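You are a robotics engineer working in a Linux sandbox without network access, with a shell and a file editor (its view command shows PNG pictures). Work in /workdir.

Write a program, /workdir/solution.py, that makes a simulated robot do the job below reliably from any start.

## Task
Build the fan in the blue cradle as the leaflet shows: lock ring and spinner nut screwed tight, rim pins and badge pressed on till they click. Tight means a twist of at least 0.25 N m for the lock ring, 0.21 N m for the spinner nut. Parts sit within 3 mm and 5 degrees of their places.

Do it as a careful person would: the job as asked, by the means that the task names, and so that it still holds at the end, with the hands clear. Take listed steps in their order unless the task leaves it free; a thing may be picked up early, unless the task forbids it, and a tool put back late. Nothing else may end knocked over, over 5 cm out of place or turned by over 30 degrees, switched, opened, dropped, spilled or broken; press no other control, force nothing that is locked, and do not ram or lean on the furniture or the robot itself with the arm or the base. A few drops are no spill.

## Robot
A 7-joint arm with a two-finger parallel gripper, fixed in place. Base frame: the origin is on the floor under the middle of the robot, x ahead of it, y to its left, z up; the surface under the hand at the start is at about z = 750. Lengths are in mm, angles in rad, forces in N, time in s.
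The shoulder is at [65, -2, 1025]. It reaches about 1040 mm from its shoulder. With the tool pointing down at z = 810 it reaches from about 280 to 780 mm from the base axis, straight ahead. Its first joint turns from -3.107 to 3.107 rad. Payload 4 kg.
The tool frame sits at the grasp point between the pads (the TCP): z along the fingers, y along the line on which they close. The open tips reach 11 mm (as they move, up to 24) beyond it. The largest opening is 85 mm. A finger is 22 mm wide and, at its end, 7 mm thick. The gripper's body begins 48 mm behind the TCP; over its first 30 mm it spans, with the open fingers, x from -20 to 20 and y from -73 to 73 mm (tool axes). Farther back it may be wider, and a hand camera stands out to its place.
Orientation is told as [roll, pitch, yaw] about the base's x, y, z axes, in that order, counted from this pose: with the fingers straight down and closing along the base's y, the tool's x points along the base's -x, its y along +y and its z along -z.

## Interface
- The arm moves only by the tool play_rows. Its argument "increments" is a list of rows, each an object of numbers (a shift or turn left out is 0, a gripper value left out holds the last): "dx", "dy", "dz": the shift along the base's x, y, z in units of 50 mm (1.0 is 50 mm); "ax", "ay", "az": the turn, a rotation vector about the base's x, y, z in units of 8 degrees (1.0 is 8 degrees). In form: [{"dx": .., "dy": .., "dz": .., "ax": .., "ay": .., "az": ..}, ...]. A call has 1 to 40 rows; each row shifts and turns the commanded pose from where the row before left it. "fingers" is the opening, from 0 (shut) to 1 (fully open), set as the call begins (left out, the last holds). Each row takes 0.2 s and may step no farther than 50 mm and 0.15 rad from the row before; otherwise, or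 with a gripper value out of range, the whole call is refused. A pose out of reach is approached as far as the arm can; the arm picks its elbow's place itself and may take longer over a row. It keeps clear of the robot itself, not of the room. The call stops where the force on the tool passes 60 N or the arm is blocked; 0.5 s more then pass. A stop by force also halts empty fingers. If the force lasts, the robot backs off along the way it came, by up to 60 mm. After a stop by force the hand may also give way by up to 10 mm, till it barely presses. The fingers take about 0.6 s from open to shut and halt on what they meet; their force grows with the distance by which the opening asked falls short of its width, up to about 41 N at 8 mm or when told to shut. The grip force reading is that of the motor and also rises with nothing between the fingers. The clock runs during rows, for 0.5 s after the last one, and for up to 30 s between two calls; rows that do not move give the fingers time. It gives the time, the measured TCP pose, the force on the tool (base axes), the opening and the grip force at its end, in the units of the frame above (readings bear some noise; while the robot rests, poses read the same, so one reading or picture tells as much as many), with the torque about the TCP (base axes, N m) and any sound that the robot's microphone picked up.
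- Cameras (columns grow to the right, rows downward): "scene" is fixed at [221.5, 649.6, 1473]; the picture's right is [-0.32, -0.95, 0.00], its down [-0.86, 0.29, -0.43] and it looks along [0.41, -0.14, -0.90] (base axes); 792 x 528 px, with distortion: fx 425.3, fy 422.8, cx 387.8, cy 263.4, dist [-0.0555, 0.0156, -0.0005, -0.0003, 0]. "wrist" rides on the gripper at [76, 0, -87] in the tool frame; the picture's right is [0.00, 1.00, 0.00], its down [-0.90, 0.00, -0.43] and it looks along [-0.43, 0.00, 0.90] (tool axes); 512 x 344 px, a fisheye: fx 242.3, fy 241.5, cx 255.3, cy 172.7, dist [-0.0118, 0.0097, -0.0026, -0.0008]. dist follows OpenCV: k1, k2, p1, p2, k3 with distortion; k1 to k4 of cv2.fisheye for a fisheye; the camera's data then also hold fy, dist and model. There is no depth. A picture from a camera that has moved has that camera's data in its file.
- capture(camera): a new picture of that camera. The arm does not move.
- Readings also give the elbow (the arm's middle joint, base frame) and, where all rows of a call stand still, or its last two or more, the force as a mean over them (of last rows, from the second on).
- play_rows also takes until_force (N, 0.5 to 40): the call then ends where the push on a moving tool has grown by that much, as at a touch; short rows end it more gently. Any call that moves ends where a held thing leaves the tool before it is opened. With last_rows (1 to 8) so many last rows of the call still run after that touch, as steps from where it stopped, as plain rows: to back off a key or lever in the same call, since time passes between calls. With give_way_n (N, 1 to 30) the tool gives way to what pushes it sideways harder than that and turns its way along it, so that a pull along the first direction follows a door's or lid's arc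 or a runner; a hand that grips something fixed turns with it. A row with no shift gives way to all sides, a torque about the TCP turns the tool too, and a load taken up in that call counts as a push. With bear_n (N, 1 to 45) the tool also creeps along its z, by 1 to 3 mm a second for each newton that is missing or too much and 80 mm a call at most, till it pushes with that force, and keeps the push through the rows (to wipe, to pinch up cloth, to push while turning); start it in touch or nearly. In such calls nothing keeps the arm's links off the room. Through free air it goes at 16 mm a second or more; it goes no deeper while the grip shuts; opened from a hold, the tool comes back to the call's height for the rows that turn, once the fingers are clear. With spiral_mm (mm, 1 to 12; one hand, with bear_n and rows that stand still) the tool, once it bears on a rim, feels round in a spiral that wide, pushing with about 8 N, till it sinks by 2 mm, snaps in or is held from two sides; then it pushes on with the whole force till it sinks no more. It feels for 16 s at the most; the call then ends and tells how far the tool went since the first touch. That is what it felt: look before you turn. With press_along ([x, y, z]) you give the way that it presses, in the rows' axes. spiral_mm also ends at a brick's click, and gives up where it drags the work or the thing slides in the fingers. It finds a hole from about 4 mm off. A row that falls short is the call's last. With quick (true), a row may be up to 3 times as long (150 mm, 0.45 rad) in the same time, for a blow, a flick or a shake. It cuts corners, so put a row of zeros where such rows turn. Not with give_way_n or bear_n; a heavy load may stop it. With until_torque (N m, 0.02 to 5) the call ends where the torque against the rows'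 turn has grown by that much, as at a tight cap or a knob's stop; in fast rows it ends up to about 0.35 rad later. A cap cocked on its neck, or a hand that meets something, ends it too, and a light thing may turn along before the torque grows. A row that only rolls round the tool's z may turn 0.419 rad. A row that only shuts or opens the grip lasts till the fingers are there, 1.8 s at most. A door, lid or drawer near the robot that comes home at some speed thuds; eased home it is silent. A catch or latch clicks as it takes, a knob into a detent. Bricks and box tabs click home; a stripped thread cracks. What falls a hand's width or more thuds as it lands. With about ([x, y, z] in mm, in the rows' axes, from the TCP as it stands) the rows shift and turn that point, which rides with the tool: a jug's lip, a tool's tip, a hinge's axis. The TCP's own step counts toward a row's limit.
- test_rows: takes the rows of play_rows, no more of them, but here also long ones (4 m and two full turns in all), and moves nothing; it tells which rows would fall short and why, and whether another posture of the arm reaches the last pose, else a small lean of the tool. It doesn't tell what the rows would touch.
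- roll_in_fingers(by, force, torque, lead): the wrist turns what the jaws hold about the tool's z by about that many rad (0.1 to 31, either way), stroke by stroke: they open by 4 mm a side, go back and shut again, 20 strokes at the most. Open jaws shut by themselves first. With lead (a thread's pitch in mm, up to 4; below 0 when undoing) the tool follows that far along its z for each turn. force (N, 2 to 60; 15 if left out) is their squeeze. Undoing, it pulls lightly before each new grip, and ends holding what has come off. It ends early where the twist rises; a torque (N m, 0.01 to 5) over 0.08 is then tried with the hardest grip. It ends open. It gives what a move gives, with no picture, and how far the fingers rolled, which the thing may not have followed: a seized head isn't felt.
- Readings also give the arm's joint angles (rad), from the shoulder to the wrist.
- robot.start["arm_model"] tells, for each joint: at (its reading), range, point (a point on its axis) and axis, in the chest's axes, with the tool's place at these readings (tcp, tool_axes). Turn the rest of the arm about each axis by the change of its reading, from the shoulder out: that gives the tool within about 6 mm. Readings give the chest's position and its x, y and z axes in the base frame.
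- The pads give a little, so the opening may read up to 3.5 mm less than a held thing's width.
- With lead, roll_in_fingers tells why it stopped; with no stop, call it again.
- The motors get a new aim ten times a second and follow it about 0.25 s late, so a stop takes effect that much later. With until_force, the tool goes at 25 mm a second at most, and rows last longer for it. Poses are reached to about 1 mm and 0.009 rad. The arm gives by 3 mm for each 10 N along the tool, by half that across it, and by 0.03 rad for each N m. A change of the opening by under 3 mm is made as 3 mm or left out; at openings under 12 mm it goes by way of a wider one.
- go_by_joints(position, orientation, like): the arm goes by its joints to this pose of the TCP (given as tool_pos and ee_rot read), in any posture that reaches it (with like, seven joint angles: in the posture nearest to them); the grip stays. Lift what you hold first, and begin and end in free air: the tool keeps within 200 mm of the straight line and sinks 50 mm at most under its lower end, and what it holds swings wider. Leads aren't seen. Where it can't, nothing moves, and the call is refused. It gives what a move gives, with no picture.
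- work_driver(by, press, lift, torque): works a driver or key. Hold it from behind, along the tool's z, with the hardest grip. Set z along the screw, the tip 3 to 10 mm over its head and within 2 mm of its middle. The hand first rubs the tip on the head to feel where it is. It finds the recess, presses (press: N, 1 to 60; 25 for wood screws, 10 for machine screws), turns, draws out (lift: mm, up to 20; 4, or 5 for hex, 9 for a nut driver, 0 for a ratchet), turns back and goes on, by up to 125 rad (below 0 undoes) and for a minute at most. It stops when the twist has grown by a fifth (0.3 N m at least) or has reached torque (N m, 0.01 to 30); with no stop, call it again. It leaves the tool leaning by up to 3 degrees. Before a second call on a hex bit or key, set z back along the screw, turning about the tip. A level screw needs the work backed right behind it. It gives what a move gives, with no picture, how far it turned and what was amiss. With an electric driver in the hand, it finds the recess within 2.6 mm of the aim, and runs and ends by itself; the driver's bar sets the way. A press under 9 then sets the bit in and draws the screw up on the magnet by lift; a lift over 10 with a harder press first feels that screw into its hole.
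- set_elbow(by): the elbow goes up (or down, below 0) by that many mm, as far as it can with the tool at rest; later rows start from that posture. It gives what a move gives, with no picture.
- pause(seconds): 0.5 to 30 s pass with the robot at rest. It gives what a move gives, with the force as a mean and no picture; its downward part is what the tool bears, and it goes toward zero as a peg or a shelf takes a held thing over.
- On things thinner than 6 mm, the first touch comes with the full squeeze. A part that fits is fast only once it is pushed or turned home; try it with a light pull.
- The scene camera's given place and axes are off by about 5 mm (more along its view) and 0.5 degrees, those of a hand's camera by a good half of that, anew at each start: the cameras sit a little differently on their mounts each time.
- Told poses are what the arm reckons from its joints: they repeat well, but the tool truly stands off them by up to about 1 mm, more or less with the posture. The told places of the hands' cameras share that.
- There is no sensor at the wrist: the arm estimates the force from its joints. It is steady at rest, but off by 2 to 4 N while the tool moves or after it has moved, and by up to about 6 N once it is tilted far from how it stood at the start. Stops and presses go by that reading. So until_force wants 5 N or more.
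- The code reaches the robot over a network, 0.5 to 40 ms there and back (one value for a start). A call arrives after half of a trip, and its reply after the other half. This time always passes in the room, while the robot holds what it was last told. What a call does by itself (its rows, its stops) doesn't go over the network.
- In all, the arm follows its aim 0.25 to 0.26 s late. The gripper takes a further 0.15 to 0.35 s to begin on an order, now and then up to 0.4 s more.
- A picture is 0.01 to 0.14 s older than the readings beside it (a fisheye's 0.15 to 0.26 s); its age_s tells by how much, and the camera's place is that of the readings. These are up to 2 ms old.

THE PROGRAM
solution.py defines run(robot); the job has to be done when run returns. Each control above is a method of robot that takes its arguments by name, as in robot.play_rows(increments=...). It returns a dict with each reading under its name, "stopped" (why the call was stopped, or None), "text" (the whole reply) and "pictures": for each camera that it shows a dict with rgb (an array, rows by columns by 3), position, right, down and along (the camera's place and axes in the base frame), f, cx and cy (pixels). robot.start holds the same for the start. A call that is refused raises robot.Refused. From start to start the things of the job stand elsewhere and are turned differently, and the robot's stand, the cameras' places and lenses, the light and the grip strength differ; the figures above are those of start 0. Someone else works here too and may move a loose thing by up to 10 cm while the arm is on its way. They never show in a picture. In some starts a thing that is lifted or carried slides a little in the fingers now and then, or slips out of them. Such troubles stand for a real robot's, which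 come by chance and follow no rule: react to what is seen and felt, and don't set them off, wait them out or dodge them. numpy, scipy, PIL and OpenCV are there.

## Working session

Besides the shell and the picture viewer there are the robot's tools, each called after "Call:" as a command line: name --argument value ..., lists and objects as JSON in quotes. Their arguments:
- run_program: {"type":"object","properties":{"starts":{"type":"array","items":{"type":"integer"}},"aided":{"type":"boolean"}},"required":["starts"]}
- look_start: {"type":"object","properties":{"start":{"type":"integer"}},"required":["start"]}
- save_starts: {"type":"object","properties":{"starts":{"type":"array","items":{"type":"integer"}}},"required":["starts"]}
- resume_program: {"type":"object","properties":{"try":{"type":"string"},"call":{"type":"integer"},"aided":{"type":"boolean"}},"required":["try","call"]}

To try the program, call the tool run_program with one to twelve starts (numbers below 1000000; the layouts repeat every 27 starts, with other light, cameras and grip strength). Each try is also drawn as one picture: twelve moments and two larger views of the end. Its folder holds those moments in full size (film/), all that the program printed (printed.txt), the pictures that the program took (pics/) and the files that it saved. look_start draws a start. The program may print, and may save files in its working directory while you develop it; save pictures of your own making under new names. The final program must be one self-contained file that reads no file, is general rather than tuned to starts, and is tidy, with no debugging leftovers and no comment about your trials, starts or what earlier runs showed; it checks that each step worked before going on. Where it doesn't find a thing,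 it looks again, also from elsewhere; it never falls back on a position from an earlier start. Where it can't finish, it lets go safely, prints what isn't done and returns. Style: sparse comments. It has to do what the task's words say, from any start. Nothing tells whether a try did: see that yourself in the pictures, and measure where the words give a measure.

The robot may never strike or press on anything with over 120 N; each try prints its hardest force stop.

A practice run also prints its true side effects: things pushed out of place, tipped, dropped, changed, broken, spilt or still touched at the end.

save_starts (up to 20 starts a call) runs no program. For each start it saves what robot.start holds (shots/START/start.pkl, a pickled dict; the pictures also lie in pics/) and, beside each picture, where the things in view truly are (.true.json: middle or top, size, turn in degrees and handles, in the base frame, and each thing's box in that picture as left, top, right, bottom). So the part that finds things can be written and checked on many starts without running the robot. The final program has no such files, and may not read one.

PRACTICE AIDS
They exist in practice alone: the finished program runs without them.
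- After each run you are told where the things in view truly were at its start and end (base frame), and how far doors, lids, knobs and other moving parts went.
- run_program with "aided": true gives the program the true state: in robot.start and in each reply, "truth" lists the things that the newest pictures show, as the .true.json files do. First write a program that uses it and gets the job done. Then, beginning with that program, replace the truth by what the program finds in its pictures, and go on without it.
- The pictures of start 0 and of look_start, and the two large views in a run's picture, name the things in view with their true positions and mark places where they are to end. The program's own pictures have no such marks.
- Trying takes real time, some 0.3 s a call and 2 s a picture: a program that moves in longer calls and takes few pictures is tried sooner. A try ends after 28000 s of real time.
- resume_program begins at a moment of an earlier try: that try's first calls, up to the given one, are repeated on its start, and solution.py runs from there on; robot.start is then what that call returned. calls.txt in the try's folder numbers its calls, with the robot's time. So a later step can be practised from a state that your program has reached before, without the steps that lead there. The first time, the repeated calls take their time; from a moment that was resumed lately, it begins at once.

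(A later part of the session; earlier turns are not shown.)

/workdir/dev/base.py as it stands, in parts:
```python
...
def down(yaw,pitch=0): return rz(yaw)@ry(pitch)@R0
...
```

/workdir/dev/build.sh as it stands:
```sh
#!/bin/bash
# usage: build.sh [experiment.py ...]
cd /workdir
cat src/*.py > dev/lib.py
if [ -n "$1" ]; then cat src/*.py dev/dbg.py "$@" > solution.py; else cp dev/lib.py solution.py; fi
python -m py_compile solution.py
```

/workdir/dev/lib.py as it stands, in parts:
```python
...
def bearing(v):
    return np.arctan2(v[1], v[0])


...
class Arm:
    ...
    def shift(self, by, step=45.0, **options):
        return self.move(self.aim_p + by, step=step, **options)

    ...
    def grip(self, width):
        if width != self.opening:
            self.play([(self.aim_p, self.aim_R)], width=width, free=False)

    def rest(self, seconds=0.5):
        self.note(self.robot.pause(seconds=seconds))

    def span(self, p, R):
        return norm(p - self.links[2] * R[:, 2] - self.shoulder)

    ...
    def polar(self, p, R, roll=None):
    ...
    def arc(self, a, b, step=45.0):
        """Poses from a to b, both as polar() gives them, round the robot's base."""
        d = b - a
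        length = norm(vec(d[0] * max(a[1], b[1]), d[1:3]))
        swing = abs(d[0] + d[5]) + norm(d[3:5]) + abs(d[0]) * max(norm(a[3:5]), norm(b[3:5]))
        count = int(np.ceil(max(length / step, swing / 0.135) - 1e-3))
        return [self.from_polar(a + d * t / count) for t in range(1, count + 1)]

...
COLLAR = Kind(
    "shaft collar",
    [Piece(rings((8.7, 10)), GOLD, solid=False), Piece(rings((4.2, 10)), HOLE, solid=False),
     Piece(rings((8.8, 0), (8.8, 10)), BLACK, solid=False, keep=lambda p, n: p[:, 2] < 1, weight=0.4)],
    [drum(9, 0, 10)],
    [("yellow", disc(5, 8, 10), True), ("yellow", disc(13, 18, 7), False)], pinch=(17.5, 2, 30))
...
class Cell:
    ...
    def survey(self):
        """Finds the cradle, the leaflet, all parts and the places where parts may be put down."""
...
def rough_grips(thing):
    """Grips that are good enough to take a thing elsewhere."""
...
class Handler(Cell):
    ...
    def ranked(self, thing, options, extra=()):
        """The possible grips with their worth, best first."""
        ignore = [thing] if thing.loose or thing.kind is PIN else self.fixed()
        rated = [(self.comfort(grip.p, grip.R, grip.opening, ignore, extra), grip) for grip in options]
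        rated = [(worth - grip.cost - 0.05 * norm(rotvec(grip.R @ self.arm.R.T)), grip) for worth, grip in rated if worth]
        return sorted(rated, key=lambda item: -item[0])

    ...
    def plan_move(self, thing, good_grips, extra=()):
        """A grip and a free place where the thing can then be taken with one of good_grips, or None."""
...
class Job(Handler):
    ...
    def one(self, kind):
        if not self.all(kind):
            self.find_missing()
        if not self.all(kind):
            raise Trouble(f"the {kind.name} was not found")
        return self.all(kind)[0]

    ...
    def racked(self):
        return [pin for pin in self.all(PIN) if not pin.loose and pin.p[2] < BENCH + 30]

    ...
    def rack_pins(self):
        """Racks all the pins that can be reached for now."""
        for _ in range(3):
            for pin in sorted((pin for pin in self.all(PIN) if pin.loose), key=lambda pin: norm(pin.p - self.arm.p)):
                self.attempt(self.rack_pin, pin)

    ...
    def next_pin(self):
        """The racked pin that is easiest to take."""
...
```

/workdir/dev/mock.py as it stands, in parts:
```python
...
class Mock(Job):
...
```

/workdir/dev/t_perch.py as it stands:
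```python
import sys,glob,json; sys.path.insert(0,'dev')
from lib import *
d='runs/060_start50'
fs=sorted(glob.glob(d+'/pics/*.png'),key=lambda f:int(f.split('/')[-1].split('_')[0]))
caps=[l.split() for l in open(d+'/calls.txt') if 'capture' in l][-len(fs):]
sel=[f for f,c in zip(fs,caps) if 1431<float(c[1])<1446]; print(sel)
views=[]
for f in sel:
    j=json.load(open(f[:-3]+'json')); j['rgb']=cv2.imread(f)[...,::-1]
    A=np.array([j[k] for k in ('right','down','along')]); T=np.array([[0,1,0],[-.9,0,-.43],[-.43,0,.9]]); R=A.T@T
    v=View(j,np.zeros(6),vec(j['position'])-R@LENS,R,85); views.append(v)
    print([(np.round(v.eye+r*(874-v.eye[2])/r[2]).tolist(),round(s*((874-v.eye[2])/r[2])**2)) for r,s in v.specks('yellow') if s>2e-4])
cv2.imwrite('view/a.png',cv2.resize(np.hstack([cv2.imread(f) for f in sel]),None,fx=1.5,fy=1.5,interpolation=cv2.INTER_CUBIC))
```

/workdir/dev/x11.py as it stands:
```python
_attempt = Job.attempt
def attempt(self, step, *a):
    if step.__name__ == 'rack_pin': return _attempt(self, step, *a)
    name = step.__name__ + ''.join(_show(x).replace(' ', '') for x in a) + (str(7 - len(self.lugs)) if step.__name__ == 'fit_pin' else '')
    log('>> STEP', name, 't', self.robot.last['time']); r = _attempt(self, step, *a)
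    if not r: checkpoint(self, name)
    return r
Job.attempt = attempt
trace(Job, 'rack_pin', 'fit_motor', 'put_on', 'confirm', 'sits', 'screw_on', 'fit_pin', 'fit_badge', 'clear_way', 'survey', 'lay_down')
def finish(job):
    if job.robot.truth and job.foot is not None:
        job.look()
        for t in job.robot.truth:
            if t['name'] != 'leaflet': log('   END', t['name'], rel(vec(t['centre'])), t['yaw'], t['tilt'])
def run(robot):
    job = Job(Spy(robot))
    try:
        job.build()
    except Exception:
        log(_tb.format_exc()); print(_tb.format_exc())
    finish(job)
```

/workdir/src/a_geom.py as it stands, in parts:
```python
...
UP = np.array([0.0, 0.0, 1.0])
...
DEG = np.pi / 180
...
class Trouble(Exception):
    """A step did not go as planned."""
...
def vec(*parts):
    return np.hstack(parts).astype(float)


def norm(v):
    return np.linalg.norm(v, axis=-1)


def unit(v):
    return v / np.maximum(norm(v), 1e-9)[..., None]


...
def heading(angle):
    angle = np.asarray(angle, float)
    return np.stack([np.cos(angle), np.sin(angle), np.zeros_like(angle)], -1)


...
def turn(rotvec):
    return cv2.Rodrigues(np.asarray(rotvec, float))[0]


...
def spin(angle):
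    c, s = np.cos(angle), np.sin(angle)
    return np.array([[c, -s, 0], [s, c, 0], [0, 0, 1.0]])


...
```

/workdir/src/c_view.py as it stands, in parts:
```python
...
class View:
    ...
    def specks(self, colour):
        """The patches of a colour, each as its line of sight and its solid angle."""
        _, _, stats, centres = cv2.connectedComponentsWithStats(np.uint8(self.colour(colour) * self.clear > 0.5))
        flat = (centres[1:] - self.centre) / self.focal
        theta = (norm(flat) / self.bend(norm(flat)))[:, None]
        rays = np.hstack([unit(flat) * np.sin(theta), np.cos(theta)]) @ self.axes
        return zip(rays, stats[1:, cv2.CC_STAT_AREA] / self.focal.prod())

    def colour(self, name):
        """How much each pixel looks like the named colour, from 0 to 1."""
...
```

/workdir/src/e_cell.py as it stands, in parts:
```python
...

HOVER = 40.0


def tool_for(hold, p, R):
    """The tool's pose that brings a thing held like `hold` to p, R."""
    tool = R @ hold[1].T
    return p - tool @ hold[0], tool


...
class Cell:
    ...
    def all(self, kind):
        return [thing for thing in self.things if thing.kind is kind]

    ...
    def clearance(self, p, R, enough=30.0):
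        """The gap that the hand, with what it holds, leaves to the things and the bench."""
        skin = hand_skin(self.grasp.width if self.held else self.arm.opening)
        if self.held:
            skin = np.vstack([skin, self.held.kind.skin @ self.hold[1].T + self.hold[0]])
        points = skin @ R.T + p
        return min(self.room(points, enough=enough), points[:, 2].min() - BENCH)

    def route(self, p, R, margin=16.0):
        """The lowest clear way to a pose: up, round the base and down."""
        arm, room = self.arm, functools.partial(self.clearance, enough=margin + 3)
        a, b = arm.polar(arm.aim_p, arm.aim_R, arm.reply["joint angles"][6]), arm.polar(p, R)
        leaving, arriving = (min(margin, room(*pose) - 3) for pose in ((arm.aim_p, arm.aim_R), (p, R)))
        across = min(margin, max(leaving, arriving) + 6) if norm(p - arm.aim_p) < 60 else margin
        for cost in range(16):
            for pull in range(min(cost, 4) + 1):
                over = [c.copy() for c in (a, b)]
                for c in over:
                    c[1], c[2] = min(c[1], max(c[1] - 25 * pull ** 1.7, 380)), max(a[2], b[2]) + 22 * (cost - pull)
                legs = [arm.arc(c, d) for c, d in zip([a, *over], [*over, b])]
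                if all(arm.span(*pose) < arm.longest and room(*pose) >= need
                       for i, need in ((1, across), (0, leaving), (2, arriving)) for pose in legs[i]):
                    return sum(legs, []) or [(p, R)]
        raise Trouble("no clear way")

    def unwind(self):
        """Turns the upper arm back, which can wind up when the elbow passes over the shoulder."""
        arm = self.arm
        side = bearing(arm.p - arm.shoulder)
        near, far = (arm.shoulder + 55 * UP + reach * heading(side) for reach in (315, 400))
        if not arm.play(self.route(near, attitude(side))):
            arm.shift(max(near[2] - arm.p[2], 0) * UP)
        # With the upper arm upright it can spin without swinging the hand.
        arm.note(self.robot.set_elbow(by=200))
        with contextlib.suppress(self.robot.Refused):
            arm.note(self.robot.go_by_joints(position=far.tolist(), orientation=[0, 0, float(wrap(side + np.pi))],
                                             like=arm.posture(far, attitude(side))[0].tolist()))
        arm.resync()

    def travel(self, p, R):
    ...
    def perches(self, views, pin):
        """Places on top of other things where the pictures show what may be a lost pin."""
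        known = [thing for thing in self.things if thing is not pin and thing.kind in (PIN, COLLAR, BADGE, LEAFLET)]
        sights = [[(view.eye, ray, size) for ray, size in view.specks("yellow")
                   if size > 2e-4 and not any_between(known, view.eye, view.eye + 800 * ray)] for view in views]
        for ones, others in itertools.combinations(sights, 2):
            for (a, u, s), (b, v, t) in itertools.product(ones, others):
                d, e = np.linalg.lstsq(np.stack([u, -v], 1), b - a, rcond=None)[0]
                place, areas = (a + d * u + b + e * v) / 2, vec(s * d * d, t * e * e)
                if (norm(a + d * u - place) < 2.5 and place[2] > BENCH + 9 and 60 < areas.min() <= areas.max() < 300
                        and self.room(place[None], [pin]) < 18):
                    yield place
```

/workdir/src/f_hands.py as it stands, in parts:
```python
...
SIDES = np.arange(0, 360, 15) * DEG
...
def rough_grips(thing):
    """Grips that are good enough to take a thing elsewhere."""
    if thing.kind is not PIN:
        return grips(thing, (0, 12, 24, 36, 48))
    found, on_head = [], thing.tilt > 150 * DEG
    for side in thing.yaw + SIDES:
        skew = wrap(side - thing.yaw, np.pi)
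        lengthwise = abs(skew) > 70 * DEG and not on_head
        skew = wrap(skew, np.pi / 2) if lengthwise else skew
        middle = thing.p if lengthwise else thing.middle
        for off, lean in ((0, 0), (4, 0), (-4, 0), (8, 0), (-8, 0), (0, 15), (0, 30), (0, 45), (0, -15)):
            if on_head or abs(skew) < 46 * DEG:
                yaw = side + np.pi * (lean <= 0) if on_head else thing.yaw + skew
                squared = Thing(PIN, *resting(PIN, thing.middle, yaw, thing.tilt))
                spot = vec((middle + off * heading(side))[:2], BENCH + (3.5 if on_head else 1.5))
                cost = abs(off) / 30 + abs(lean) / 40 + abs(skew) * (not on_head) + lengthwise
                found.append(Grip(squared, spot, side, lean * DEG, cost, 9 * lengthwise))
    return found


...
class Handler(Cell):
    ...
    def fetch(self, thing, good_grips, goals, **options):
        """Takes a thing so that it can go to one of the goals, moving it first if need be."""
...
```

View /workdir/view/a.png

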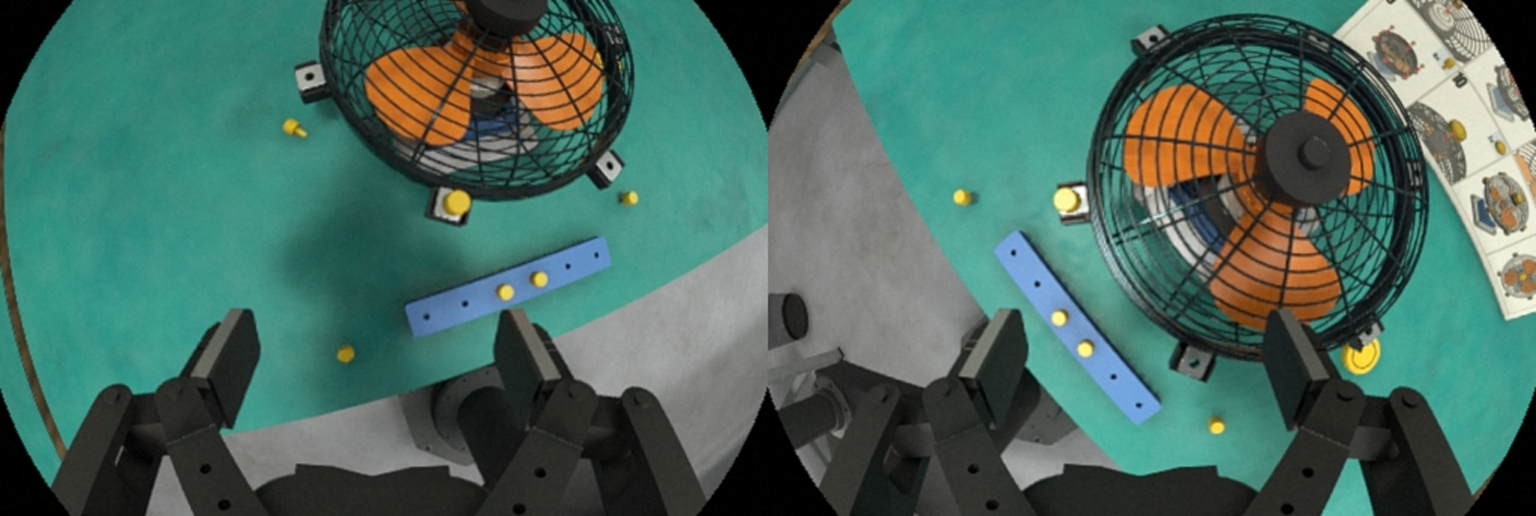

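```bash
cd /workdir && cat > dev/ed.py <<'EOF'
class E:
    path=None
def edit(p):
    if E.path: open(E.path,'w').write(E.s)
    E.path=p
    if p: E.s=open(p).read()
def sub(old,new):
    assert E.s.count(old)==1,(E.s.count(old),old)
    E.s=E.s.replace(old,new)
def between(a,b,new):
    i=E.s.index(a); j=E.s.index(b,i) if b else len(E.s)
    E.s=E.s[:i]+new+E.s[j:]
EOF
PYTHONPATH=dev python - <<'EOF'
from ed import *
edit('src/c_view.py')
sub("self.colour(colour) * self.clear > 0.5","self.colour(colour) * self.clear > 0.25")
edit('src/e_cell.py')
sub("and self.room(place[None], [pin]) < 18):","and 0 < self.room(place[None], [pin]) < 18):")
sub("HOVER = 40.0\n","HOVER, MARGIN = 40.0, 16.0\n")
between('    def route(self','    def unwind(self','''    def way_out(self, p, R):
        """Poses from p to where the hand can rise, which is a little aside if the fan overhangs it."""
        away = unit(vec((p - self.cradle.p)[:2], 0)) if self.cradle else 0
        poses, need = [], min(MARGIN, self.clearance(p, R) - 3)
        for out in range(0, 120, 15):
            poses.append((p + out * away, R))
            gaps = [self.clearance(p + out * away + h * UP, R, MARGIN + 3) for h in range(0, 140, 15)]
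            if gaps[0] < need:
                break
            if min(gaps) >= gaps[0] - 3:
                return poses
        return poses[:1]

    def route(self, p, R):
        """The lowest clear way to a pose: up, round the base and down."""
        arm, room = self.arm, functools.partial(self.clearance, enough=MARGIN + 3)
        first, last = self.way_out(arm.aim_p, arm.aim_R), self.way_out(p, R)
        a, b = arm.polar(*first[-1], arm.reply["joint angles"][6]), arm.polar(*last[-1])
        leaving, arriving = (min(MARGIN, room(*poses[-1]) - 3) for poses in (first, last))
        across = min(MARGIN, max(leaving, arriving) + 6) if norm(p - arm.aim_p) < 60 else MARGIN
        for cost in range(16):
            for pull in range(min(cost, 4) + 1):
                over = [c.copy() for c in (a, b)]
                for c in over:
                    c[1], c[2] = min(c[1], max(c[1] - 25 * pull ** 1.7, 380)), max(a[2], b[2]) + 22 * (cost - pull)
                legs = [arm.arc(c, d) for c, d in zip([a, *over], [*over, b])]
                if all(arm.span(*pose) < arm.longest and room(*pose) >= need
                       for i, need in ((1, across), (0, leaving), (2, arriving)) for pose in legs[i]):
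                    return sum(legs, first[1:]) + last[-2::-1] or [(p, R)]
        raise Trouble("no clear way")

''')
edit('src/f_hands.py')
sub("(0, 45), (0, -15)):","(0, 45), (0, 60), (0, -15)):")
sub("(0, 12, 24, 36, 48))","(0, 12, 24, 36, 48, 60))")
edit(None)
EOF
cat > dev/x19.py <<'EOF'
FROM = 'fit_front_guard'
def experiment(job):
    arm = job.arm
    def drop(radius, a):
        pin = job.next_pin()
        a = job.cradle.yaw + a * DEG
        goals = [(job.cradle.p + radius * heading(a) + 16 * UP, spin(a + np.pi) @ turn([0, -55 * DEG, 0]) @ spin(b)) for b in SIDES]
        p, R = job.fetch(pin, racked_grips, goals)
        job.travel(*tool_for(job.hold, p, R)); arm.grip(22); arm.rest(1); arm.shift(25 * UP); arm.grip(0); raise Trouble('dropped')
    for r, a in ((105, 100), (120, -95), (125, 180)): print(job.attempt(drop, r, a))
    job.rack_pins()
    print(len(job.racked()))
EOF
dev/build.sh dev/spy2.py dev/x11.py dev/x17.py dev/x19.py; python dev/t_perch.py | tail -2 | grep -o "(\[30[01].0, 44[^)]*)"
```

```text
([301.0, 444.0, 874.0], 187)
```

Call:
resume_program --try "056_start50" --call 561 --aided true

```text
start 50: the program ran to its end; ended at 1410 s after 125 calls; force stops 0; side effects: none; picture: runs/061_start50/film.png
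truly, at the start (base frame, mm): fan motor middle [553.0, 288.0, 813.0], turned 114.0 degrees; dished rear guard middle [144.0, 602.0, 772.0], turned -47.0 degrees; shaft collar middle [389.0, 341.0, 755.0], turned -44.0 degrees; small impeller middle [390.0, 771.0, 761.0], turned -32.0 degrees; small front guard middle [672.0, 134.0, 782.0], turned 37.0 degrees; lock ring middle [600.0, 493.0, 757.0], turned -11.0 degrees; spinner nut middle [633.0, 399.0, 761.0], turned 161.0 degrees; centre badge middle [357.0, 572.0, 755.0], turned 126.0 degrees; rim pin middle [475.0, 377.0, 756.0], turned -45.0 degrees; rim pin middle [274.0, 435.0, 756.0], turned 14.0 degrees; rim pin middle [436.0, 532.0, 760.0], turned 49.0 degrees; rim pin middle [431.0, 301.0, 756.0], turned 55.0 degrees; rim pin middle [459.0, 578.0, 756.0], turned 74.0 degrees; rim pin middle [412.0, 256.0, 756.0], turned 141.0 degrees
truly, at the end (base frame, mm): fan motor middle [410.0, 467.0, 823.0], turned 135.0 degrees; dished rear guard middle [410.0, 467.0, 842.0], turned -107.0 degrees; small impeller middle [405.0, 461.0, 861.0], turned -91.0 degrees; small front guard middle [410.0, 466.0, 892.0], turned 73.0 degrees; lock ring middle [410.0, 467.0, 831.0], turned -14.0 degrees; spinner nut middle [410.0, 467.0, 883.0], turned 112.0 degrees; centre badge middle [562.0, 344.0, 755.0], turned 126.0 degrees; rim pin middle [301.0, 335.0, 766.0], turned 93.0 degrees; rim pin middle [254.0, 382.0, 766.0], turned 93.0 degrees; rim pin middle [326.0, 310.0, 766.0], turned 75.0 degrees; rim pin middle [350.0, 286.0, 766.0], turned 56.0 degrees; rim pin middle [230.0, 406.0, 766.0], turned -160.0 degrees; rim pin middle [278.0, 358.0, 766.0], turned 58.0 degrees
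dropped
dropped
the rim pin cannot be reached
6
```

```bash
cd /workdir && d=$(ls -d runs/061*); grep -E "STEP|TROUBLE|^search|^rescue|^put_down|^rack_pin|heard: [^s]|Error|  seen|^plan_move|END rim" $d/log.txt | sed -E 's/ +/ /g; s/rim pin//g' | cut -c1-120 | head -70
```

```text
>> STEP drop105100 t 1216.8
search( 1 @[-18.4 103.6 40.3]y-80t55) -> (@[-22.6 105.5 6.5]y-44t90) [0.3s]
>> STEP drop120-95 t 1270.7
search( 1 @[ -10. -120. 40.8]y-59t55) -> (@[ -10.9 -121.3 6.5]y-222t90) [0.2s]
>> STEP drop125180 t 1321.4
 seen @[ -10.4 -121.6 6.5]y-224t90 q0.94 moved [ 0.44 -0. ]
rack_pin(@[ -10.9 -121.3 6.5]y-222t90) -> None [0.5s]
plan_move(@[-22.6 105.5 6.5]y-44t90 ()) -> (grip(side -44 lean 45 cost 1.1) ([-27.2 125.3 6.5])) [0.3s]
 seen @[-22.4 105.6 6.5]y-43t90 q0.99 moved [-0.03 0.15]
plan_move(@[-22.4 105.6 6.5]y-43t90 ()) -> (grip(side -43 lean 45 cost 1.1) ([-27.1 125.4 6.5])) [0.3s]
put_down([-27.1 125.4 6.5]) -> None [0.1s]
 seen @[-27.1 125.4 6.5]y-12t90 q0.94 moved [-0.19 0.35]
rack_pin(@[-22.6 105.5 6.5]y-44t90) -> None [1.2s]
 END  [-170.5 -16.2 16. ] 93.0 0
 END  [-170.6 50.3 16. ] 93.0 0
 END  [-170.4 -51.6 16. ] 75.0 0
 END  [-170.3 -85.5 16. ] 56.0 0
 END  [-170.7 84.2 16. ] -160.0 0
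 END  [-170.5 16.3 16. ] 58.0 0
```

```bash
cd /workdir && python dev/t_perch.py | tail -1 | grep -oE "\(\[(29|30)[0-9].0, 4[34][^)]*\)"; dev/build.sh dev/spy2.py dev/x11.py && OMP_NUM_THREADS=1 timeout 500 python dev/mock.py 0 5 9 2>&1 | tail -5 | cut -c1-200; dev/build.sh dev/spy2.py dev/x11.py
```

```text
([297.0, 444.0, 874.0], 140)
      m:pin*6 | m:collar m:nut | m:ring m:impeller | 20 s
5 The fan is built.
      m:pin*6 | m:ring m:nut | m:impeller | m:badge 19 s
9 Stopped: the shaft collar cannot be reached. Not done: shaft collar, impeller, spinner nut, front guard, rim pin 1, rim pin 2, rim pin 3, rim pin 4, rim pin 5, rim pin 6, badge.
      m:pin*6 | m:ring | X:collar[ 226. -332.] !slide_on:the shaft collar cannot be reached X:collar[ 226. -332.] !slide_on:the shaft collar cannot be reached X:collar[ 226. -332.] !slide_on:the shaft
```

```bash
cd /workdir && cat dev/mock.py | cut -c1-220; OMP_NUM_THREADS=1 timeout 560 python dev/mock.py 2>&1 | grep -v "^  " | cut -c1-100 | grep -v "is built"
```

```text
import sys,pickle,json,os,time; os.chdir('/tmp'); sys.path.insert(0,'/workdir'); sys.path.insert(0,'/workdir/dev')
import lib as S
from lib import *
np.set_printoptions(precision=0,suppress=True)
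TRUE = {'fan motor': MOTOR, 'dished rear guard': REAR_GUARD, 'shaft collar': COLLAR, 'small impeller': IMPELLER, 'small front guard': FRONT_GUARD,
        'lock ring': RING, 'spinner nut': NUT, 'centre badge': BADGE, 'rim pin': PIN, 'leaflet': LEAFLET}
lay=pickle.load(open('/workdir/dev/lay.pkl','rb'))
class Refused(Exception): pass
class Rb:
    Refused=Refused
    def __init__(s,n):
        s.start=pickle.load(open(f'/workdir/shots/{n}/start.pkl','rb')); s.r=dict(s.start); s.p=vec(s.r['tool_pos']); s.R=DOWN_POSE.copy(); s.n=0
    def out(s,**k):
        arm=s.job.arm; q=arm.posture(s.p,s.R)[0]
        return dict(s.r,**{'tool_pos':s.p.copy(),'ee_rot':Rotation.from_matrix(s.R@DOWN_POSE.T).as_euler('xyz'),'joint angles':q,'elbow':arm.shoulder+400*UP,'stopped':None,'text':''},**k) if not k else {**s.out(),**k}
    def play_rows(s,increments,fingers=None,**o):
        s.n+=1
        for r in increments:
            d=vec(r['dx'],r['dy'],r['dz'])*50; w=vec(r['ax'],r['ay'],r['az'])*8*DEG
            if norm(d)>50 or norm(w)>0.15: raise Refused(f'row {norm(d)} {norm(w)}')
            if s.job.arm.span(s.p+d,turn(w)@s.R)>s.job.arm.longest+6: s.job.notes.append('REACH'); return s.out(text='out of reach')
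            s.p=s.p+d; s.R=turn(w)@s.R
        if fingers is not None: s.r['width']=fingers*85
        return s.out()
    def pause(s,**k): return s.out()
    def roll_in_fingers(s,**k): s.p=s.p-7*UP; return s.out(**{'stopped':'torque asked for','fingers rolled':37})
S.fit=lambda views,pieces,p,R,*a,**k:(p,R,1.0)
class Mock(Job):
    def __init__(s,n):
        super().__init__(Rb(n)); s.robot.job=s; s.n=n; s.notes=[]
    def survey(job):
        s=job.n; C,a=lay[s]; a=45*round(a/45)*DEG; C=vec(C,BENCH)
        job.cradle=Thing(CRADLE,C,spin(a)); job.rack=Thing(RACK,C+spin(a)@RACK_AT,spin(a)); job.things=[job.cradle,job.rack]
        R=spin(a)@turn([0,26*DEG,0]); job.things.append(Thing(LEAFLET,C+spin(a)@vec(205,-120,0)+96*R[:,0],R))
        for t in json.load(open(f'/workdir/shots/{s}/pics/000_scene.true.json'))['things']:
            k=TRUE[t['name']]; y=t['yaw']*DEG; c=vec(t['centre'])
            if k is LEAFLET: continue
            if k is IMPELLER: c=c+spin(y)@vec(-6.3,4.6,0)
            if k is PIN:
                if 100<t['tilt']<150: y+=2.6
                c=c-5.5*heading(y)*np.sin(t['tilt']*DEG)
            job.things.append(Thing(k,*resting(k,c,y,t['tilt']*DEG*(k is PIN))))
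        job.spots=np.array([C+spin(a)@vec(u,v,0) for u in range(-180,300,25) for v in range(-450,451,25)])
        job.miss=[k.name for k,c in PARTS.items() if len(job.all(k))<c]
    def rel(s,p): return (p-s.cradle.p)@s.cradle.R
    def look(s): return None
    def locate(s,t): return True
    def holding(s): return s.held is not None
    def peek(s): pass
    def bias(s,l): return 0
    def check_hold(s,*a,**k): return True
    def find_missing(s): pass
    def lower(s,p,R,*a,**k): return s.arm.move(*tool_for(s.hold,p,R))
    def press(s,tip,p,*a,**k): s.arm.move(p-s.arm.aim_R@tip); s.arm.sounds='snap'; return True
    def move(s,t,*a):
        p=s.rel(t.p); r=super().move(t,*a); s.notes.append(('m:' if r else 'X:')+t.kind.name.split()[-1]+('' if r else str(p[:2]))); return r
    def attempt(s,step,*a):
        def f(*a):
            try: return step(*a)
            except Trouble as e: step.__name__!='rack_pin' and s.notes.append(f'!{step.__name__}:{e}'); raise
        s.notes.append('|') if step.__name__ in('fit_motor','fit_rear_guard','fit_front_guard') else 0
        return super().attempt(f,*a)
if __name__=='__main__':
  import itertools
  for s in [int(x) for x in sys.argv[1:]] or [x if x in lay else x+27 for x in range(27)]:
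    job=Mock(s); t0=time.time(); print(s,end=' '); job.build()
    print('    ',job.miss or '',' '.join(k+(f'*{n}' if n>1 else '') for k,n in ((k,len(list(g))) for k,g in itertools.groupby(job.notes)))[:420],round(time.time()-t0),'s',flush=True)
4 Stopped: the shaft collar was not found. Not done: shaft collar, impeller, spinner nut, front guar
6 Stopped: no pin is at hand. Not done: rim pin 6, badge.
9 Stopped: the shaft collar cannot be reached. Not done: shaft collar, impeller, spinner nut, front 
14 Stopped: no pin is at hand. Not done: rim pin 6, badge.
26 Stopped: no pin is at hand. Not done: rim pin 6, badge.
```

```bash
cd /workdir && cat src_w7/*.py > dev/lib.py && OMP_NUM_THREADS=1 python dev/mock.py 9 | cut -c1-200; dev/build.sh dev/spy2.py dev/x11.py; ls -d runs/*_start{9,36,63} 2>/dev/null; grep -E "collar" $(ls -d runs/*_start{36,63} 2>/dev/null | tail -1)/log.txt | head -8 | cut -c1-170
cat > /tmp/t.py <<'EOF'
import sys; sys.path.insert(0,'/workdir/dev')
from mock import *
job=Mock(9); job.survey(); c=job.one(COLLAR)
for w,g in job.ranked(c,rough_grips(c))[:12]: print(round(w,2),round(bearing(g.R[:,0])/DEG),round(np.arccos(-g.R[2,2])/DEG))
print(job.plan_move(c,grips))
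EOF
python /tmp/t.py
```

```text
9 Stopped: the shaft collar cannot be reached. Not done: shaft collar, impeller, spinner nut, front guard, rim pin 1, rim pin 2, rim pin 3, rim pin 4, rim pin 5, rim pin 6, badge.
      m:pin*6 | m:ring | X:collar[ 226. -332.] !slide_on:the shaft collar cannot be reached X:collar[ 226. -332.] !slide_on:the shaft collar cannot be reached X:collar[ 226. -332.] !slide_on:the shaft
runs/038_start36
search(shaft collar 1) -> (shaft collar@[ 222.9 -336.7    0. ]y0t0) [0.4s]
>> STEP slide_onshaftcollar t 718.4
plan(shaft collar@[ 222.9 -336.7    0. ]y0t0 (([ 0.1 -0.2 90. ]) ([ 0.1 -0.2 90. ]) ([ 0.1 -0.2 90. ]) ([ 0.1 -0.2 90. ]) ([ 0.1 -0.2 90. ]) ([ 0.1 -0.2 90. ]) ([ 0.1 -0.
plan_move(shaft collar@[ 222.9 -336.7    0. ]y0t0 ()) -> (grip(side 45 lean 36 cost 1.8) ([  70. -195.    0.])) [0.1s]
  seen shaft collar@[ 222.9 -337.1    0. ]y0t0 q0.84 moved [ 0.26 -0.2 ]
plan_move(shaft collar@[ 222.9 -337.1    0. ]y0t0 ()) -> (grip(side 45 lean 36 cost 1.8) ([  70. -195.    0.])) [0.1s]
plan(shaft collar@[  69.2 -195.1    0. ]y30t0 (([ 0.1 -0.2 90. ]) ([ 0.1 -0.2 90. ]) ([ 0.1 -0.2 90. ]) ([ 0.1 -0.2 90. ]) ([ 0.1 -0.2 90. ]) ([ 0.1 -0.2 90. ]) ([ 0.1 -0
  seen shaft collar@[  69.4 -195.7    0. ]y30t0 q0.83 moved [ 0.59 -0.27]
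None
```

```bash
cd /workdir && ls && wc -l src/*.py solution.py && cat dev/build.sh && cat dev/sum.sh && ls runs | tail -8
```

```text
__pycache__
dev
pics
runs
shots
solution.py
src
src_w4
src_w5
src_w6
src_w7
start0
view
    69 src/a_geom.py
   144 src/b_arm.py
   283 src/c_view.py
   216 src/d_parts.py
   271 src/e_cell.py
   254 src/f_hands.py
   333 src/g_job.py
  1737 solution.py
  3307 total
#!/bin/bash
# usage: build.sh [experiment.py ...]
cd /workdir
cat src/*.py > dev/lib.py
if [ -n "$1" ]; then cat src/*.py dev/dbg.py "$@" > solution.py; else cp dev/lib.py solution.py; fi
python -m py_compile solution.py
#!/bin/bash
# one summary per run folder
for d in /workdir/runs/$1*; do echo "=== $(basename $d): $(tail -1 $d/printed.txt | cut -c1-200)"; grep -E "TROUBLE|SLID|ADOPTED|Error|REFUSED|heard: [^s]|^seek|^(sits|press|lower).*-> False|left the| slid " $d/log.txt | grep -v "^rack_pin.*cannot be reached" | sed -E 's/ +/ /g; s/\[ /[/g; s/\. / /g; s/ \]/]/g; s/ m\[[^]]*\]//; s/truth-believed \(tool\)//' | cut -c1-${2:-170} | uniq -c | sed -E 's/^ +1 //' | head -${3:-14}; done
056_start64
056_start65
056_start66
057_start50
058_start58
059_start50
060_start50
061_start50
```

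```bash
cd /workdir && cat src/g_job.py
```

```text
# ---------------------------------------------------------------- the job

SHAFT_TOP = 126.0
LEVELS = {REAR_GUARD: 60.0, RING: 64.0, COLLAR: 80.0, IMPELLER: 90.0, NUT: 112.0, FRONT_GUARD: 100.0, BADGE: 158.2}
ENTRIES = {REAR_GUARD: 79.0, RING: 79.0, FRONT_GUARD: 104.0, BADGE: 164.0}
THREAD_LENGTH, THREAD_PITCH = 7.0, 1.25
RIM_SWAY, ARM_GIVE, YIELD = 5.8, 0.1, 0.2
# Heights over the seat and the pushes allowed there; a part that needs more is not in its hole.
GRIPPED_PUSH = (-2.5, 2.5, 6, 6.5), (30, 14, 13, 9.5)
FINGER_PUSHES = {PIN: ((3, 4), (36, 16)), BADGE: ((3, 4), (50, 16))}
SLIDE = (0.3, 0.3, 3, 0.005, 0.005, 0.005)
SAGS = {REAR_GUARD: (2, 1, 2, 0.05, 0.05, 0.03), FRONT_GUARD: (1, 1, 1, 0.03, 0.03, 0.05)}
TORQUES = {RING: 0.5, NUT: 0.42}
PROBES = [np.zeros(3), *(r * heading(a * DEG) for r, step in ((1.2, 90), (2.2, 45)) for a in range(0, 360, step))]


class Job(Handler):
    """The steps of the leaflet."""

    def __init__(self, robot):
        super().__init__(robot)
        self.foot, self.lugs, self.tight_lugs = None, [0, 2, 4, 1, 3, 5], set()
        self.mishaps = Trouble, robot.Refused

    def one(self, kind):
        if not self.all(kind):
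            self.find_missing()
        if not self.all(kind):
            raise Trouble(f"the {kind.name} was not found")
        return self.all(kind)[0]

    def lower(self, p, R, entry, slop=2.5, force=6.0):
        """Feels the held thing down to a pose, from where it begins to engage; tells whether it got there."""
        arm = self.arm
        for probe in PROBES:
            arm.move(*tool_for(self.hold, p + probe + (entry + 2.5) * UP, R))
            arm.feel(-(entry + 2.5 + slop) * UP, force, 1.2)
            if not self.holding():
                raise Trouble(f"the {self.held.kind.name} left the fingers")
            high = self.held_pose()[0][2] - p[2]
            if high < slop:
                return True
            arm.shift(max(entry + 3 - high, 1) * UP, step=8, free=False)
        return False

    def outward(self, p):
        """From the fan's axis toward p, 1 long at the lugs."""
        return vec((p - self.foot)[:2], 0) / LUG_CIRCLE

    def press(self, tip, p, limits, idle):
        """Pushes the tool's point `tip` down to p till something clicks; tells whether it did.

        To keep the push straight, the hand swings along as the fan tips in its cradle, makes up for the
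        arm's outward give under load and yields to what side force is left.
        """
        arm, R, tipped = self.arm, self.arm.aim_R, 0.0
        aim, inward = arm.aim_p + R @ tip, unit(vec((arm.shoulder - p)[:2], 0))
        for _ in range(60):
            high, (*aside, push) = (arm.p + arm.R @ tip - p)[2], arm.force - idle
            if arm.clicked() or push > np.interp(high, *limits) or high < -14:
                break
            tipped = max(tipped, ramp(high, 6.5, 0.5) * (push > 2), ramp(push, 9, 13))
            aim = aim + vec(YIELD * (push > 9) * vec(aside), -1.0 if push > 19 else -1.6)
            sway = self.outward(p) * RIM_SWAY * tipped
            tilted = turn(np.cross(UP, sway) / 95) @ R
            if not arm.play([(aim + sway + ARM_GIVE * push * inward - tilted @ tip, tilted)], free=False):
                break
        return arm.clicked()

    def press_home(self, kind, top, side):
        """Presses a part that stands in its place with the shut fingertips; `top` is where its top is to end."""
        arm, tip, top = self.arm, tip_reach(0) * UP, top + 4 * self.outward(top)
        R = max((attitude(side + a) for a in (0, np.pi)), key=lambda R: min(arm.ease(top - R @ tip, R), 0.2))
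        arm.grip(0)
        self.travel(top + 20 * UP - R @ tip, R)
        arm.move(top + 8 * UP - R @ tip, step=6)
        clicked = self.press(tip, top, FINGER_PUSHES[kind], arm.force)
        arm.move(top + 3 * UP - R @ tip, R, step=5, free=False)
        arm.shift(25 * UP, step=14)
        return clicked

    def inspect(self, thing, pieces=None, slack=(2, 2, 3, 0.02, 0.02, 0.06)):
        """Measures a part of the fan from two sides; gives the quality of the fit."""
        arm, kind, views = self.arm, thing.kind, []
        arm.grip(85)
        outward = bearing(self.foot - arm.shoulder)
        sides = sorted((outward - 0.8, outward + 0.8), key=lambda side: -heading(side) @ arm.R[:, 0])
        height, lean = (235, 18 * DEG) if kind.radius > 100 else (max(thing.p[2] - BENCH, 120) + 50, 0)
        for side in sides:
            self.travel(vec(self.foot[:2], BENCH + height) - 60 * np.sin(lean) * heading(side), attitude(side, lean))
            views.append(self.look())
        slack = vec(slack[:5], slack[5] * (len(kind.turns) > 1))
        thing.p, thing.R, quality = fit(views, pieces or kind.pieces, thing.p, thing.R, slack)
        return quality

    def sits(self, thing):
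        """Whether a part is seen in its place on the fan."""
        thing.loose = False
        quality = self.inspect(thing)
        off = thing.p - self.foot - LEVELS.get(thing.kind, 0) * UP
        if quality < 0.2 or norm(off[:2]) > 4 or abs(off[2]) > 2.5 or thing.tilt > 4 * DEG:
            return False
        if thing.kind is not REAR_GUARD:
            self.foot = vec((self.foot + 0.6 * off)[:2], self.foot[2])
        return True

    def confirm(self, thing):
        if not self.sits(thing) and not self.sits(thing):
            raise Trouble(f"the {thing.kind.name} does not sit in its place")

    def racked(self):
        return [pin for pin in self.all(PIN) if not pin.loose and pin.p[2] < BENCH + 30]

    def stand_pin(self, p, R):
        """Puts the held pin into a hole of the rack, right down, since a pin that is let fall may jump out."""
        pin, rack = self.held, self.rack
        self.travel(*tool_for(self.hold, p + 27 * UP, R))
        seen, _, quality = fit([self.look()], RACK.pieces, rack.p, rack.R, (1, 1, 1, 0, 0, 0), (3, 2, 2))
        if not self.lower(p + (seen - rack.p) * (quality > 0.3), R, 11, 3, 5):
            raise Trouble("the pin did not go into the rack")
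        self.release()
        pin.p, pin.R, pin.loose = p, rack.R, False
        if not self.locate(pin):
            self.seek(pin)
            raise Trouble("the pin did not stay in the rack")

    def rack_pin(self, pin):
        """Stands a lying pin in the rack, where it can be taken from above."""
        holes = [hole for hole in (self.rack.p + self.rack.R @ h for h in RACK_HOLES)
                 if all(norm(other.p - hole) > 5 for other in self.racked())]
        goals = [(hole, spin(a)) for hole in holes for a in SIDES]
        p, R = self.fetch(pin, standing_grip, goals, ignore=[self.rack])
        if not self.check_hold((0.4, 0.2, 0.4, 0.02, 0.02, 0.02)):
            raise Trouble("the pin sits badly in the fingers")
        self.stand_pin(p, R)

    def rack_pins(self):
        """Racks all the pins that can be reached for now."""
        for _ in range(3):
            for pin in sorted((pin for pin in self.all(PIN) if pin.loose), key=lambda pin: norm(pin.p - self.arm.p)):
                self.attempt(self.rack_pin, pin)

    def clear_way(self):
        """Moves parts aside that could not be taken once the guard overhangs them."""
        fan = [Thing(FAN, self.cradle.p, self.cradle.R)]
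        for thing in self.things:
            if thing.loose and thing.kind.radius < 100 and norm(thing.p - self.cradle.p) < 260:
                good_grips = standing_grip if thing.kind is PIN else grips
                if all(self.comfort(g.p, g.R, g.opening, [thing], fan) < 1.5 for g in good_grips(thing)):
                    self.move(thing, good_grips, fan)

    def fit_motor(self):
        motor, self.foot = self.one(MOTOR), self.cradle.p + 10 * UP
        p, R = self.fetch(motor, grips, [(self.foot, self.cradle.R @ spin(a * DEG)) for a in (90, -90)])
        self.travel(*tool_for(self.hold, p + 44 * UP, R))
        self.check_hold((*SLIDE[:5], 0.08), 2.0)
        if not self.lower(p, R, 27, force=8):
            raise Trouble("the motor did not go into the cradle")
        self.release(75)
        self.confirm(motor)

    def put_on(self, kind, turns, rest=0.0):
        """Lowers a part over the shaft, to `rest` above its final place."""
        thing, arm = self.one(kind), self.arm
        place = self.foot + (LEVELS[kind] + rest) * UP
        clear = max(SHAFT_TOP, ENTRIES.get(kind, 0), 135 * (kind is FRONT_GUARD)) + 16 - LEVELS[kind] - rest
        p, R = self.fetch(thing, grips, [(place, spin(a)) for a in turns], ignore=self.fixed(), lifts=(0, clear))
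        self.travel(*tool_for(self.hold, p + clear * UP, R))
        if kind not in SAGS:
            self.check_hold(SLIDE, 2.0)
        elif not self.check_hold(SAGS[kind]):
            raise Trouble(f"the {kind.name} sits badly in the fingers")
        entry = ENTRIES.get(kind, SHAFT_TOP) - LEVELS[kind] - rest
        arm.move(*tool_for(self.hold, p + clear * UP, R), step=8)
        arm.move(*tool_for(self.hold, p + (entry + 4) * UP, R), step=8, until_force=8)
        if not self.lower(p, R, entry):
            raise Trouble(f"the {kind.name} did not go on")
        return thing

    def slide_on(self, kind, turns=SIDES[::2], rest=0.0):
        thing = self.put_on(kind, turns, rest)
        self.release(40 if kind in (FRONT_GUARD, BADGE) else 70)
        self.confirm(thing)

    def roll(self, thing, by, **options):
        """Screws the part between the fingers on or off; tells why that stopped early, if it did."""
        arm, lead = self.arm, np.sign(by) * THREAD_PITCH
        reply = arm.note(self.robot.roll_in_fingers(by=by, force=20, lead=lead, **options))
        arm.resync()
        arm.opening = arm.width
        thing.p = thing.p - UP * abs(reply["fingers rolled"]) / (2 * np.pi) * lead
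        return reply["stopped"]

    def screw_on(self, kind):
        thing, arm, seat = self.one(kind), self.arm, self.foot + LEVELS[kind] * UP
        if thing.loose or not self.locate(thing):
            self.put_on(kind, SIDES[::2], THREAD_LENGTH)
            thing.p, thing.R = self.held_pose()
            self.held, thing.loose = None, False
        else:
            p, R = tool_for(self.hold, thing.p, thing.R)
            arm.grip(self.grasp.opening)
            self.travel(p + 70 * UP, R)
            arm.feel(p - arm.aim_p, 7, 3)
        for _ in range(5):
            stopped = self.roll(thing, 31.0, torque=TORQUES[kind])
            if stopped:
                break
            # The strokes swing the elbow aside, so each round starts from the same stance.
            stance = arm.polar(*tool_for(self.hold, thing.p, thing.R))
            arm.play(arm.arc(arm.polar(arm.p, arm.R, arm.reply["joint angles"][6]), stance))
            arm.raise_elbow()
        tight = "torque asked for" in str(stopped)
        if tight and thing.p[2] > seat[2] + 3:
            # A stop before the seat means that it is cocked.
            self.roll(thing, -12.0)
            tight = False
        arm.grip(self.grasp.opening)
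        arm.shift((70 if kind is RING else 40) * UP, step=14)
        if not (self.sits(thing) or self.sits(thing)) or not tight:
            raise Trouble(f"the {kind.name} did not get tight")

    def fit_rear_guard(self):
        self.slide_on(REAR_GUARD, self.one(MOTOR).yaw + np.arange(6) * SIXTH)

    def fit_front_guard(self):
        rear = self.one(REAR_GUARD)
        if self.one(FRONT_GUARD).loose:
            self.inspect(rear, REAR_GUARD.pieces[2:], (1, 1, 1, 0.01, 0.01, 0.06))
        self.slide_on(FRONT_GUARD, rear.yaw + np.arange(6) * SIXTH)

    def next_pin(self):
        """The racked pin that is easiest to take."""
        if not self.racked():
            self.find_missing()
            self.rack_pins()
        if not self.racked():
            raise Trouble("no pin is at hand")
        return max(self.racked(), key=lambda pin: max((worth for worth, _ in self.ranked(pin, racked_grips(pin))), default=-9))

    def insert_pin(self, lug, hole):
        """Brings a pin into a lug and pushes as hard as the fingers can hold it."""
        arm, guard, pin = self.arm, self.one(FRONT_GUARD), self.next_pin()
        _, R = self.fetch(pin, racked_grips, [(hole, spin(guard.yaw + a)) for a in SIDES])
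        self.travel(*tool_for(self.hold, hole + 28 * UP, R))
        seen, _, quality = fit([self.look()], FRONT_GUARD.pieces[3 + lug::6], guard.p, guard.R, (2, 2, 0.4, 0, 0, 0), (6, 4, 3, 2, 2))
        for probe in PROBES[:5]:
            spot = hole + (seen - guard.p) * (quality > 0.4) + probe
            arm.move(*tool_for(self.hold, spot + 13 * UP, R), step=8)
            idle = arm.force
            # Circling lets the stem find the tab's hole and draw it over the lug's.
            circle = [spot + max(5.5, 11 - i) * UP + 0.9 * heading(i * SIXTH) * (3 < i < 16) for i in range(17)]
            arm.play([tool_for(self.hold, p, R) for p in circle], free=False)
            clicked = self.press(self.hold[0], spot, GRIPPED_PUSH, idle)
            entered = self.held_pose()[0][2] < spot[2] - 1.5
            stays = clicked or entered and lug in self.tight_lugs
            arm.move(*tool_for(self.hold, spot + (-1.5 if clicked else 3 if stays else 14) * UP, R), step=5, free=False)
            if stays:
                self.release()
                pin.p, pin.R = spot + 5 * UP * (not clicked), R
                return pin
            if entered:
                self.tight_lugs.add(lug)
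                break
        self.stand_pin(pin.p, pin.R)
        raise Trouble("a pin did not go into its hole")

    def fit_pin(self):
        arm, guard, lug = self.arm, self.one(FRONT_GUARD), self.lugs.pop(0)
        self.lugs.append(lug)
        hole, arm.sounds = guard.p + guard.R @ vec(LUG_CIRCLE * heading(lug * SIXTH)[:2], 4), ""
        pin = self.insert_pin(lug, hole)
        if not arm.clicked() and not self.press_home(PIN, vec(pin.p[:2], hole[2] + 11), guard.yaw + lug * SIXTH):
            self.seek(pin)
            raise Trouble("a pin did not click")
        pin.p[2] = hole[2]
        self.lugs.remove(lug)

    def fit_badge(self):
        self.arm.sounds = ""
        if self.one(BADGE).loose or not self.sits(self.one(BADGE)):
            self.slide_on(BADGE, rest=1.0)
        if not self.arm.clicked() and not self.press_home(BADGE, self.foot + (LEVELS[BADGE] + 11) * UP, bearing(self.arm.R[:, 0])):
            raise Trouble("the badge did not click")

    def recover(self):
        """Frees the hand, lays down what it holds and looks for what it has lost."""
        arm, thing = self.arm, self.held
        arm.rest()
        arm.resync()
        if thing and not self.holding():
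            self.release(0)
        for _ in range(8):
            if self.clearance(arm.p, arm.R) < 10:
                arm.feel(20 * UP, 12, 4)
        with contextlib.suppress(*self.mishaps):
            if self.held:
                self.lay_down()
        if self.held:
            arm.feel((BENCH - arm.p[2]) * UP, 6, 5)
            self.release()
        with contextlib.suppress(*self.mishaps):
            if thing:
                self.seek(thing)

    def attempt(self, step, *details):
        """Runs a step; if it fails, clears up and tells why."""
        try:
            step(*details)
        except self.mishaps as trouble:
            self.recover()
            return str(trouble)
        return None

    def build(self):
        steps = [("finding the parts", self.survey), ("racking the pins", self.rack_pins), ("motor", self.fit_motor),
                 ("racking the last pins", self.rack_pins), ("clearing the cradle's surroundings", self.clear_way),
                 ("rear guard", self.fit_rear_guard), ("lock ring", self.screw_on, RING),
                 ("shaft collar", self.slide_on, COLLAR), ("impeller", self.slide_on, IMPELLER),
                 ("spinner nut", self.screw_on, NUT), ("front guard", self.fit_front_guard),
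                 *((f"rim pin {n + 1}", self.fit_pin) for n in range(6)), ("badge", self.fit_badge)]
        failures = 0
        while steps and failures < 5:
            trouble = self.attempt(*steps[0][1:])
            steps, failures = (steps, failures + 1) if trouble else (steps[1:], 0)
        self.arm.feel(HOVER * UP, 10, 10)
        print(f"Stopped: {trouble}. Not done: {', '.join(step[0] for step in steps)}." if steps else "The fan is built.")


def run(robot):
    Job(robot).build()
```

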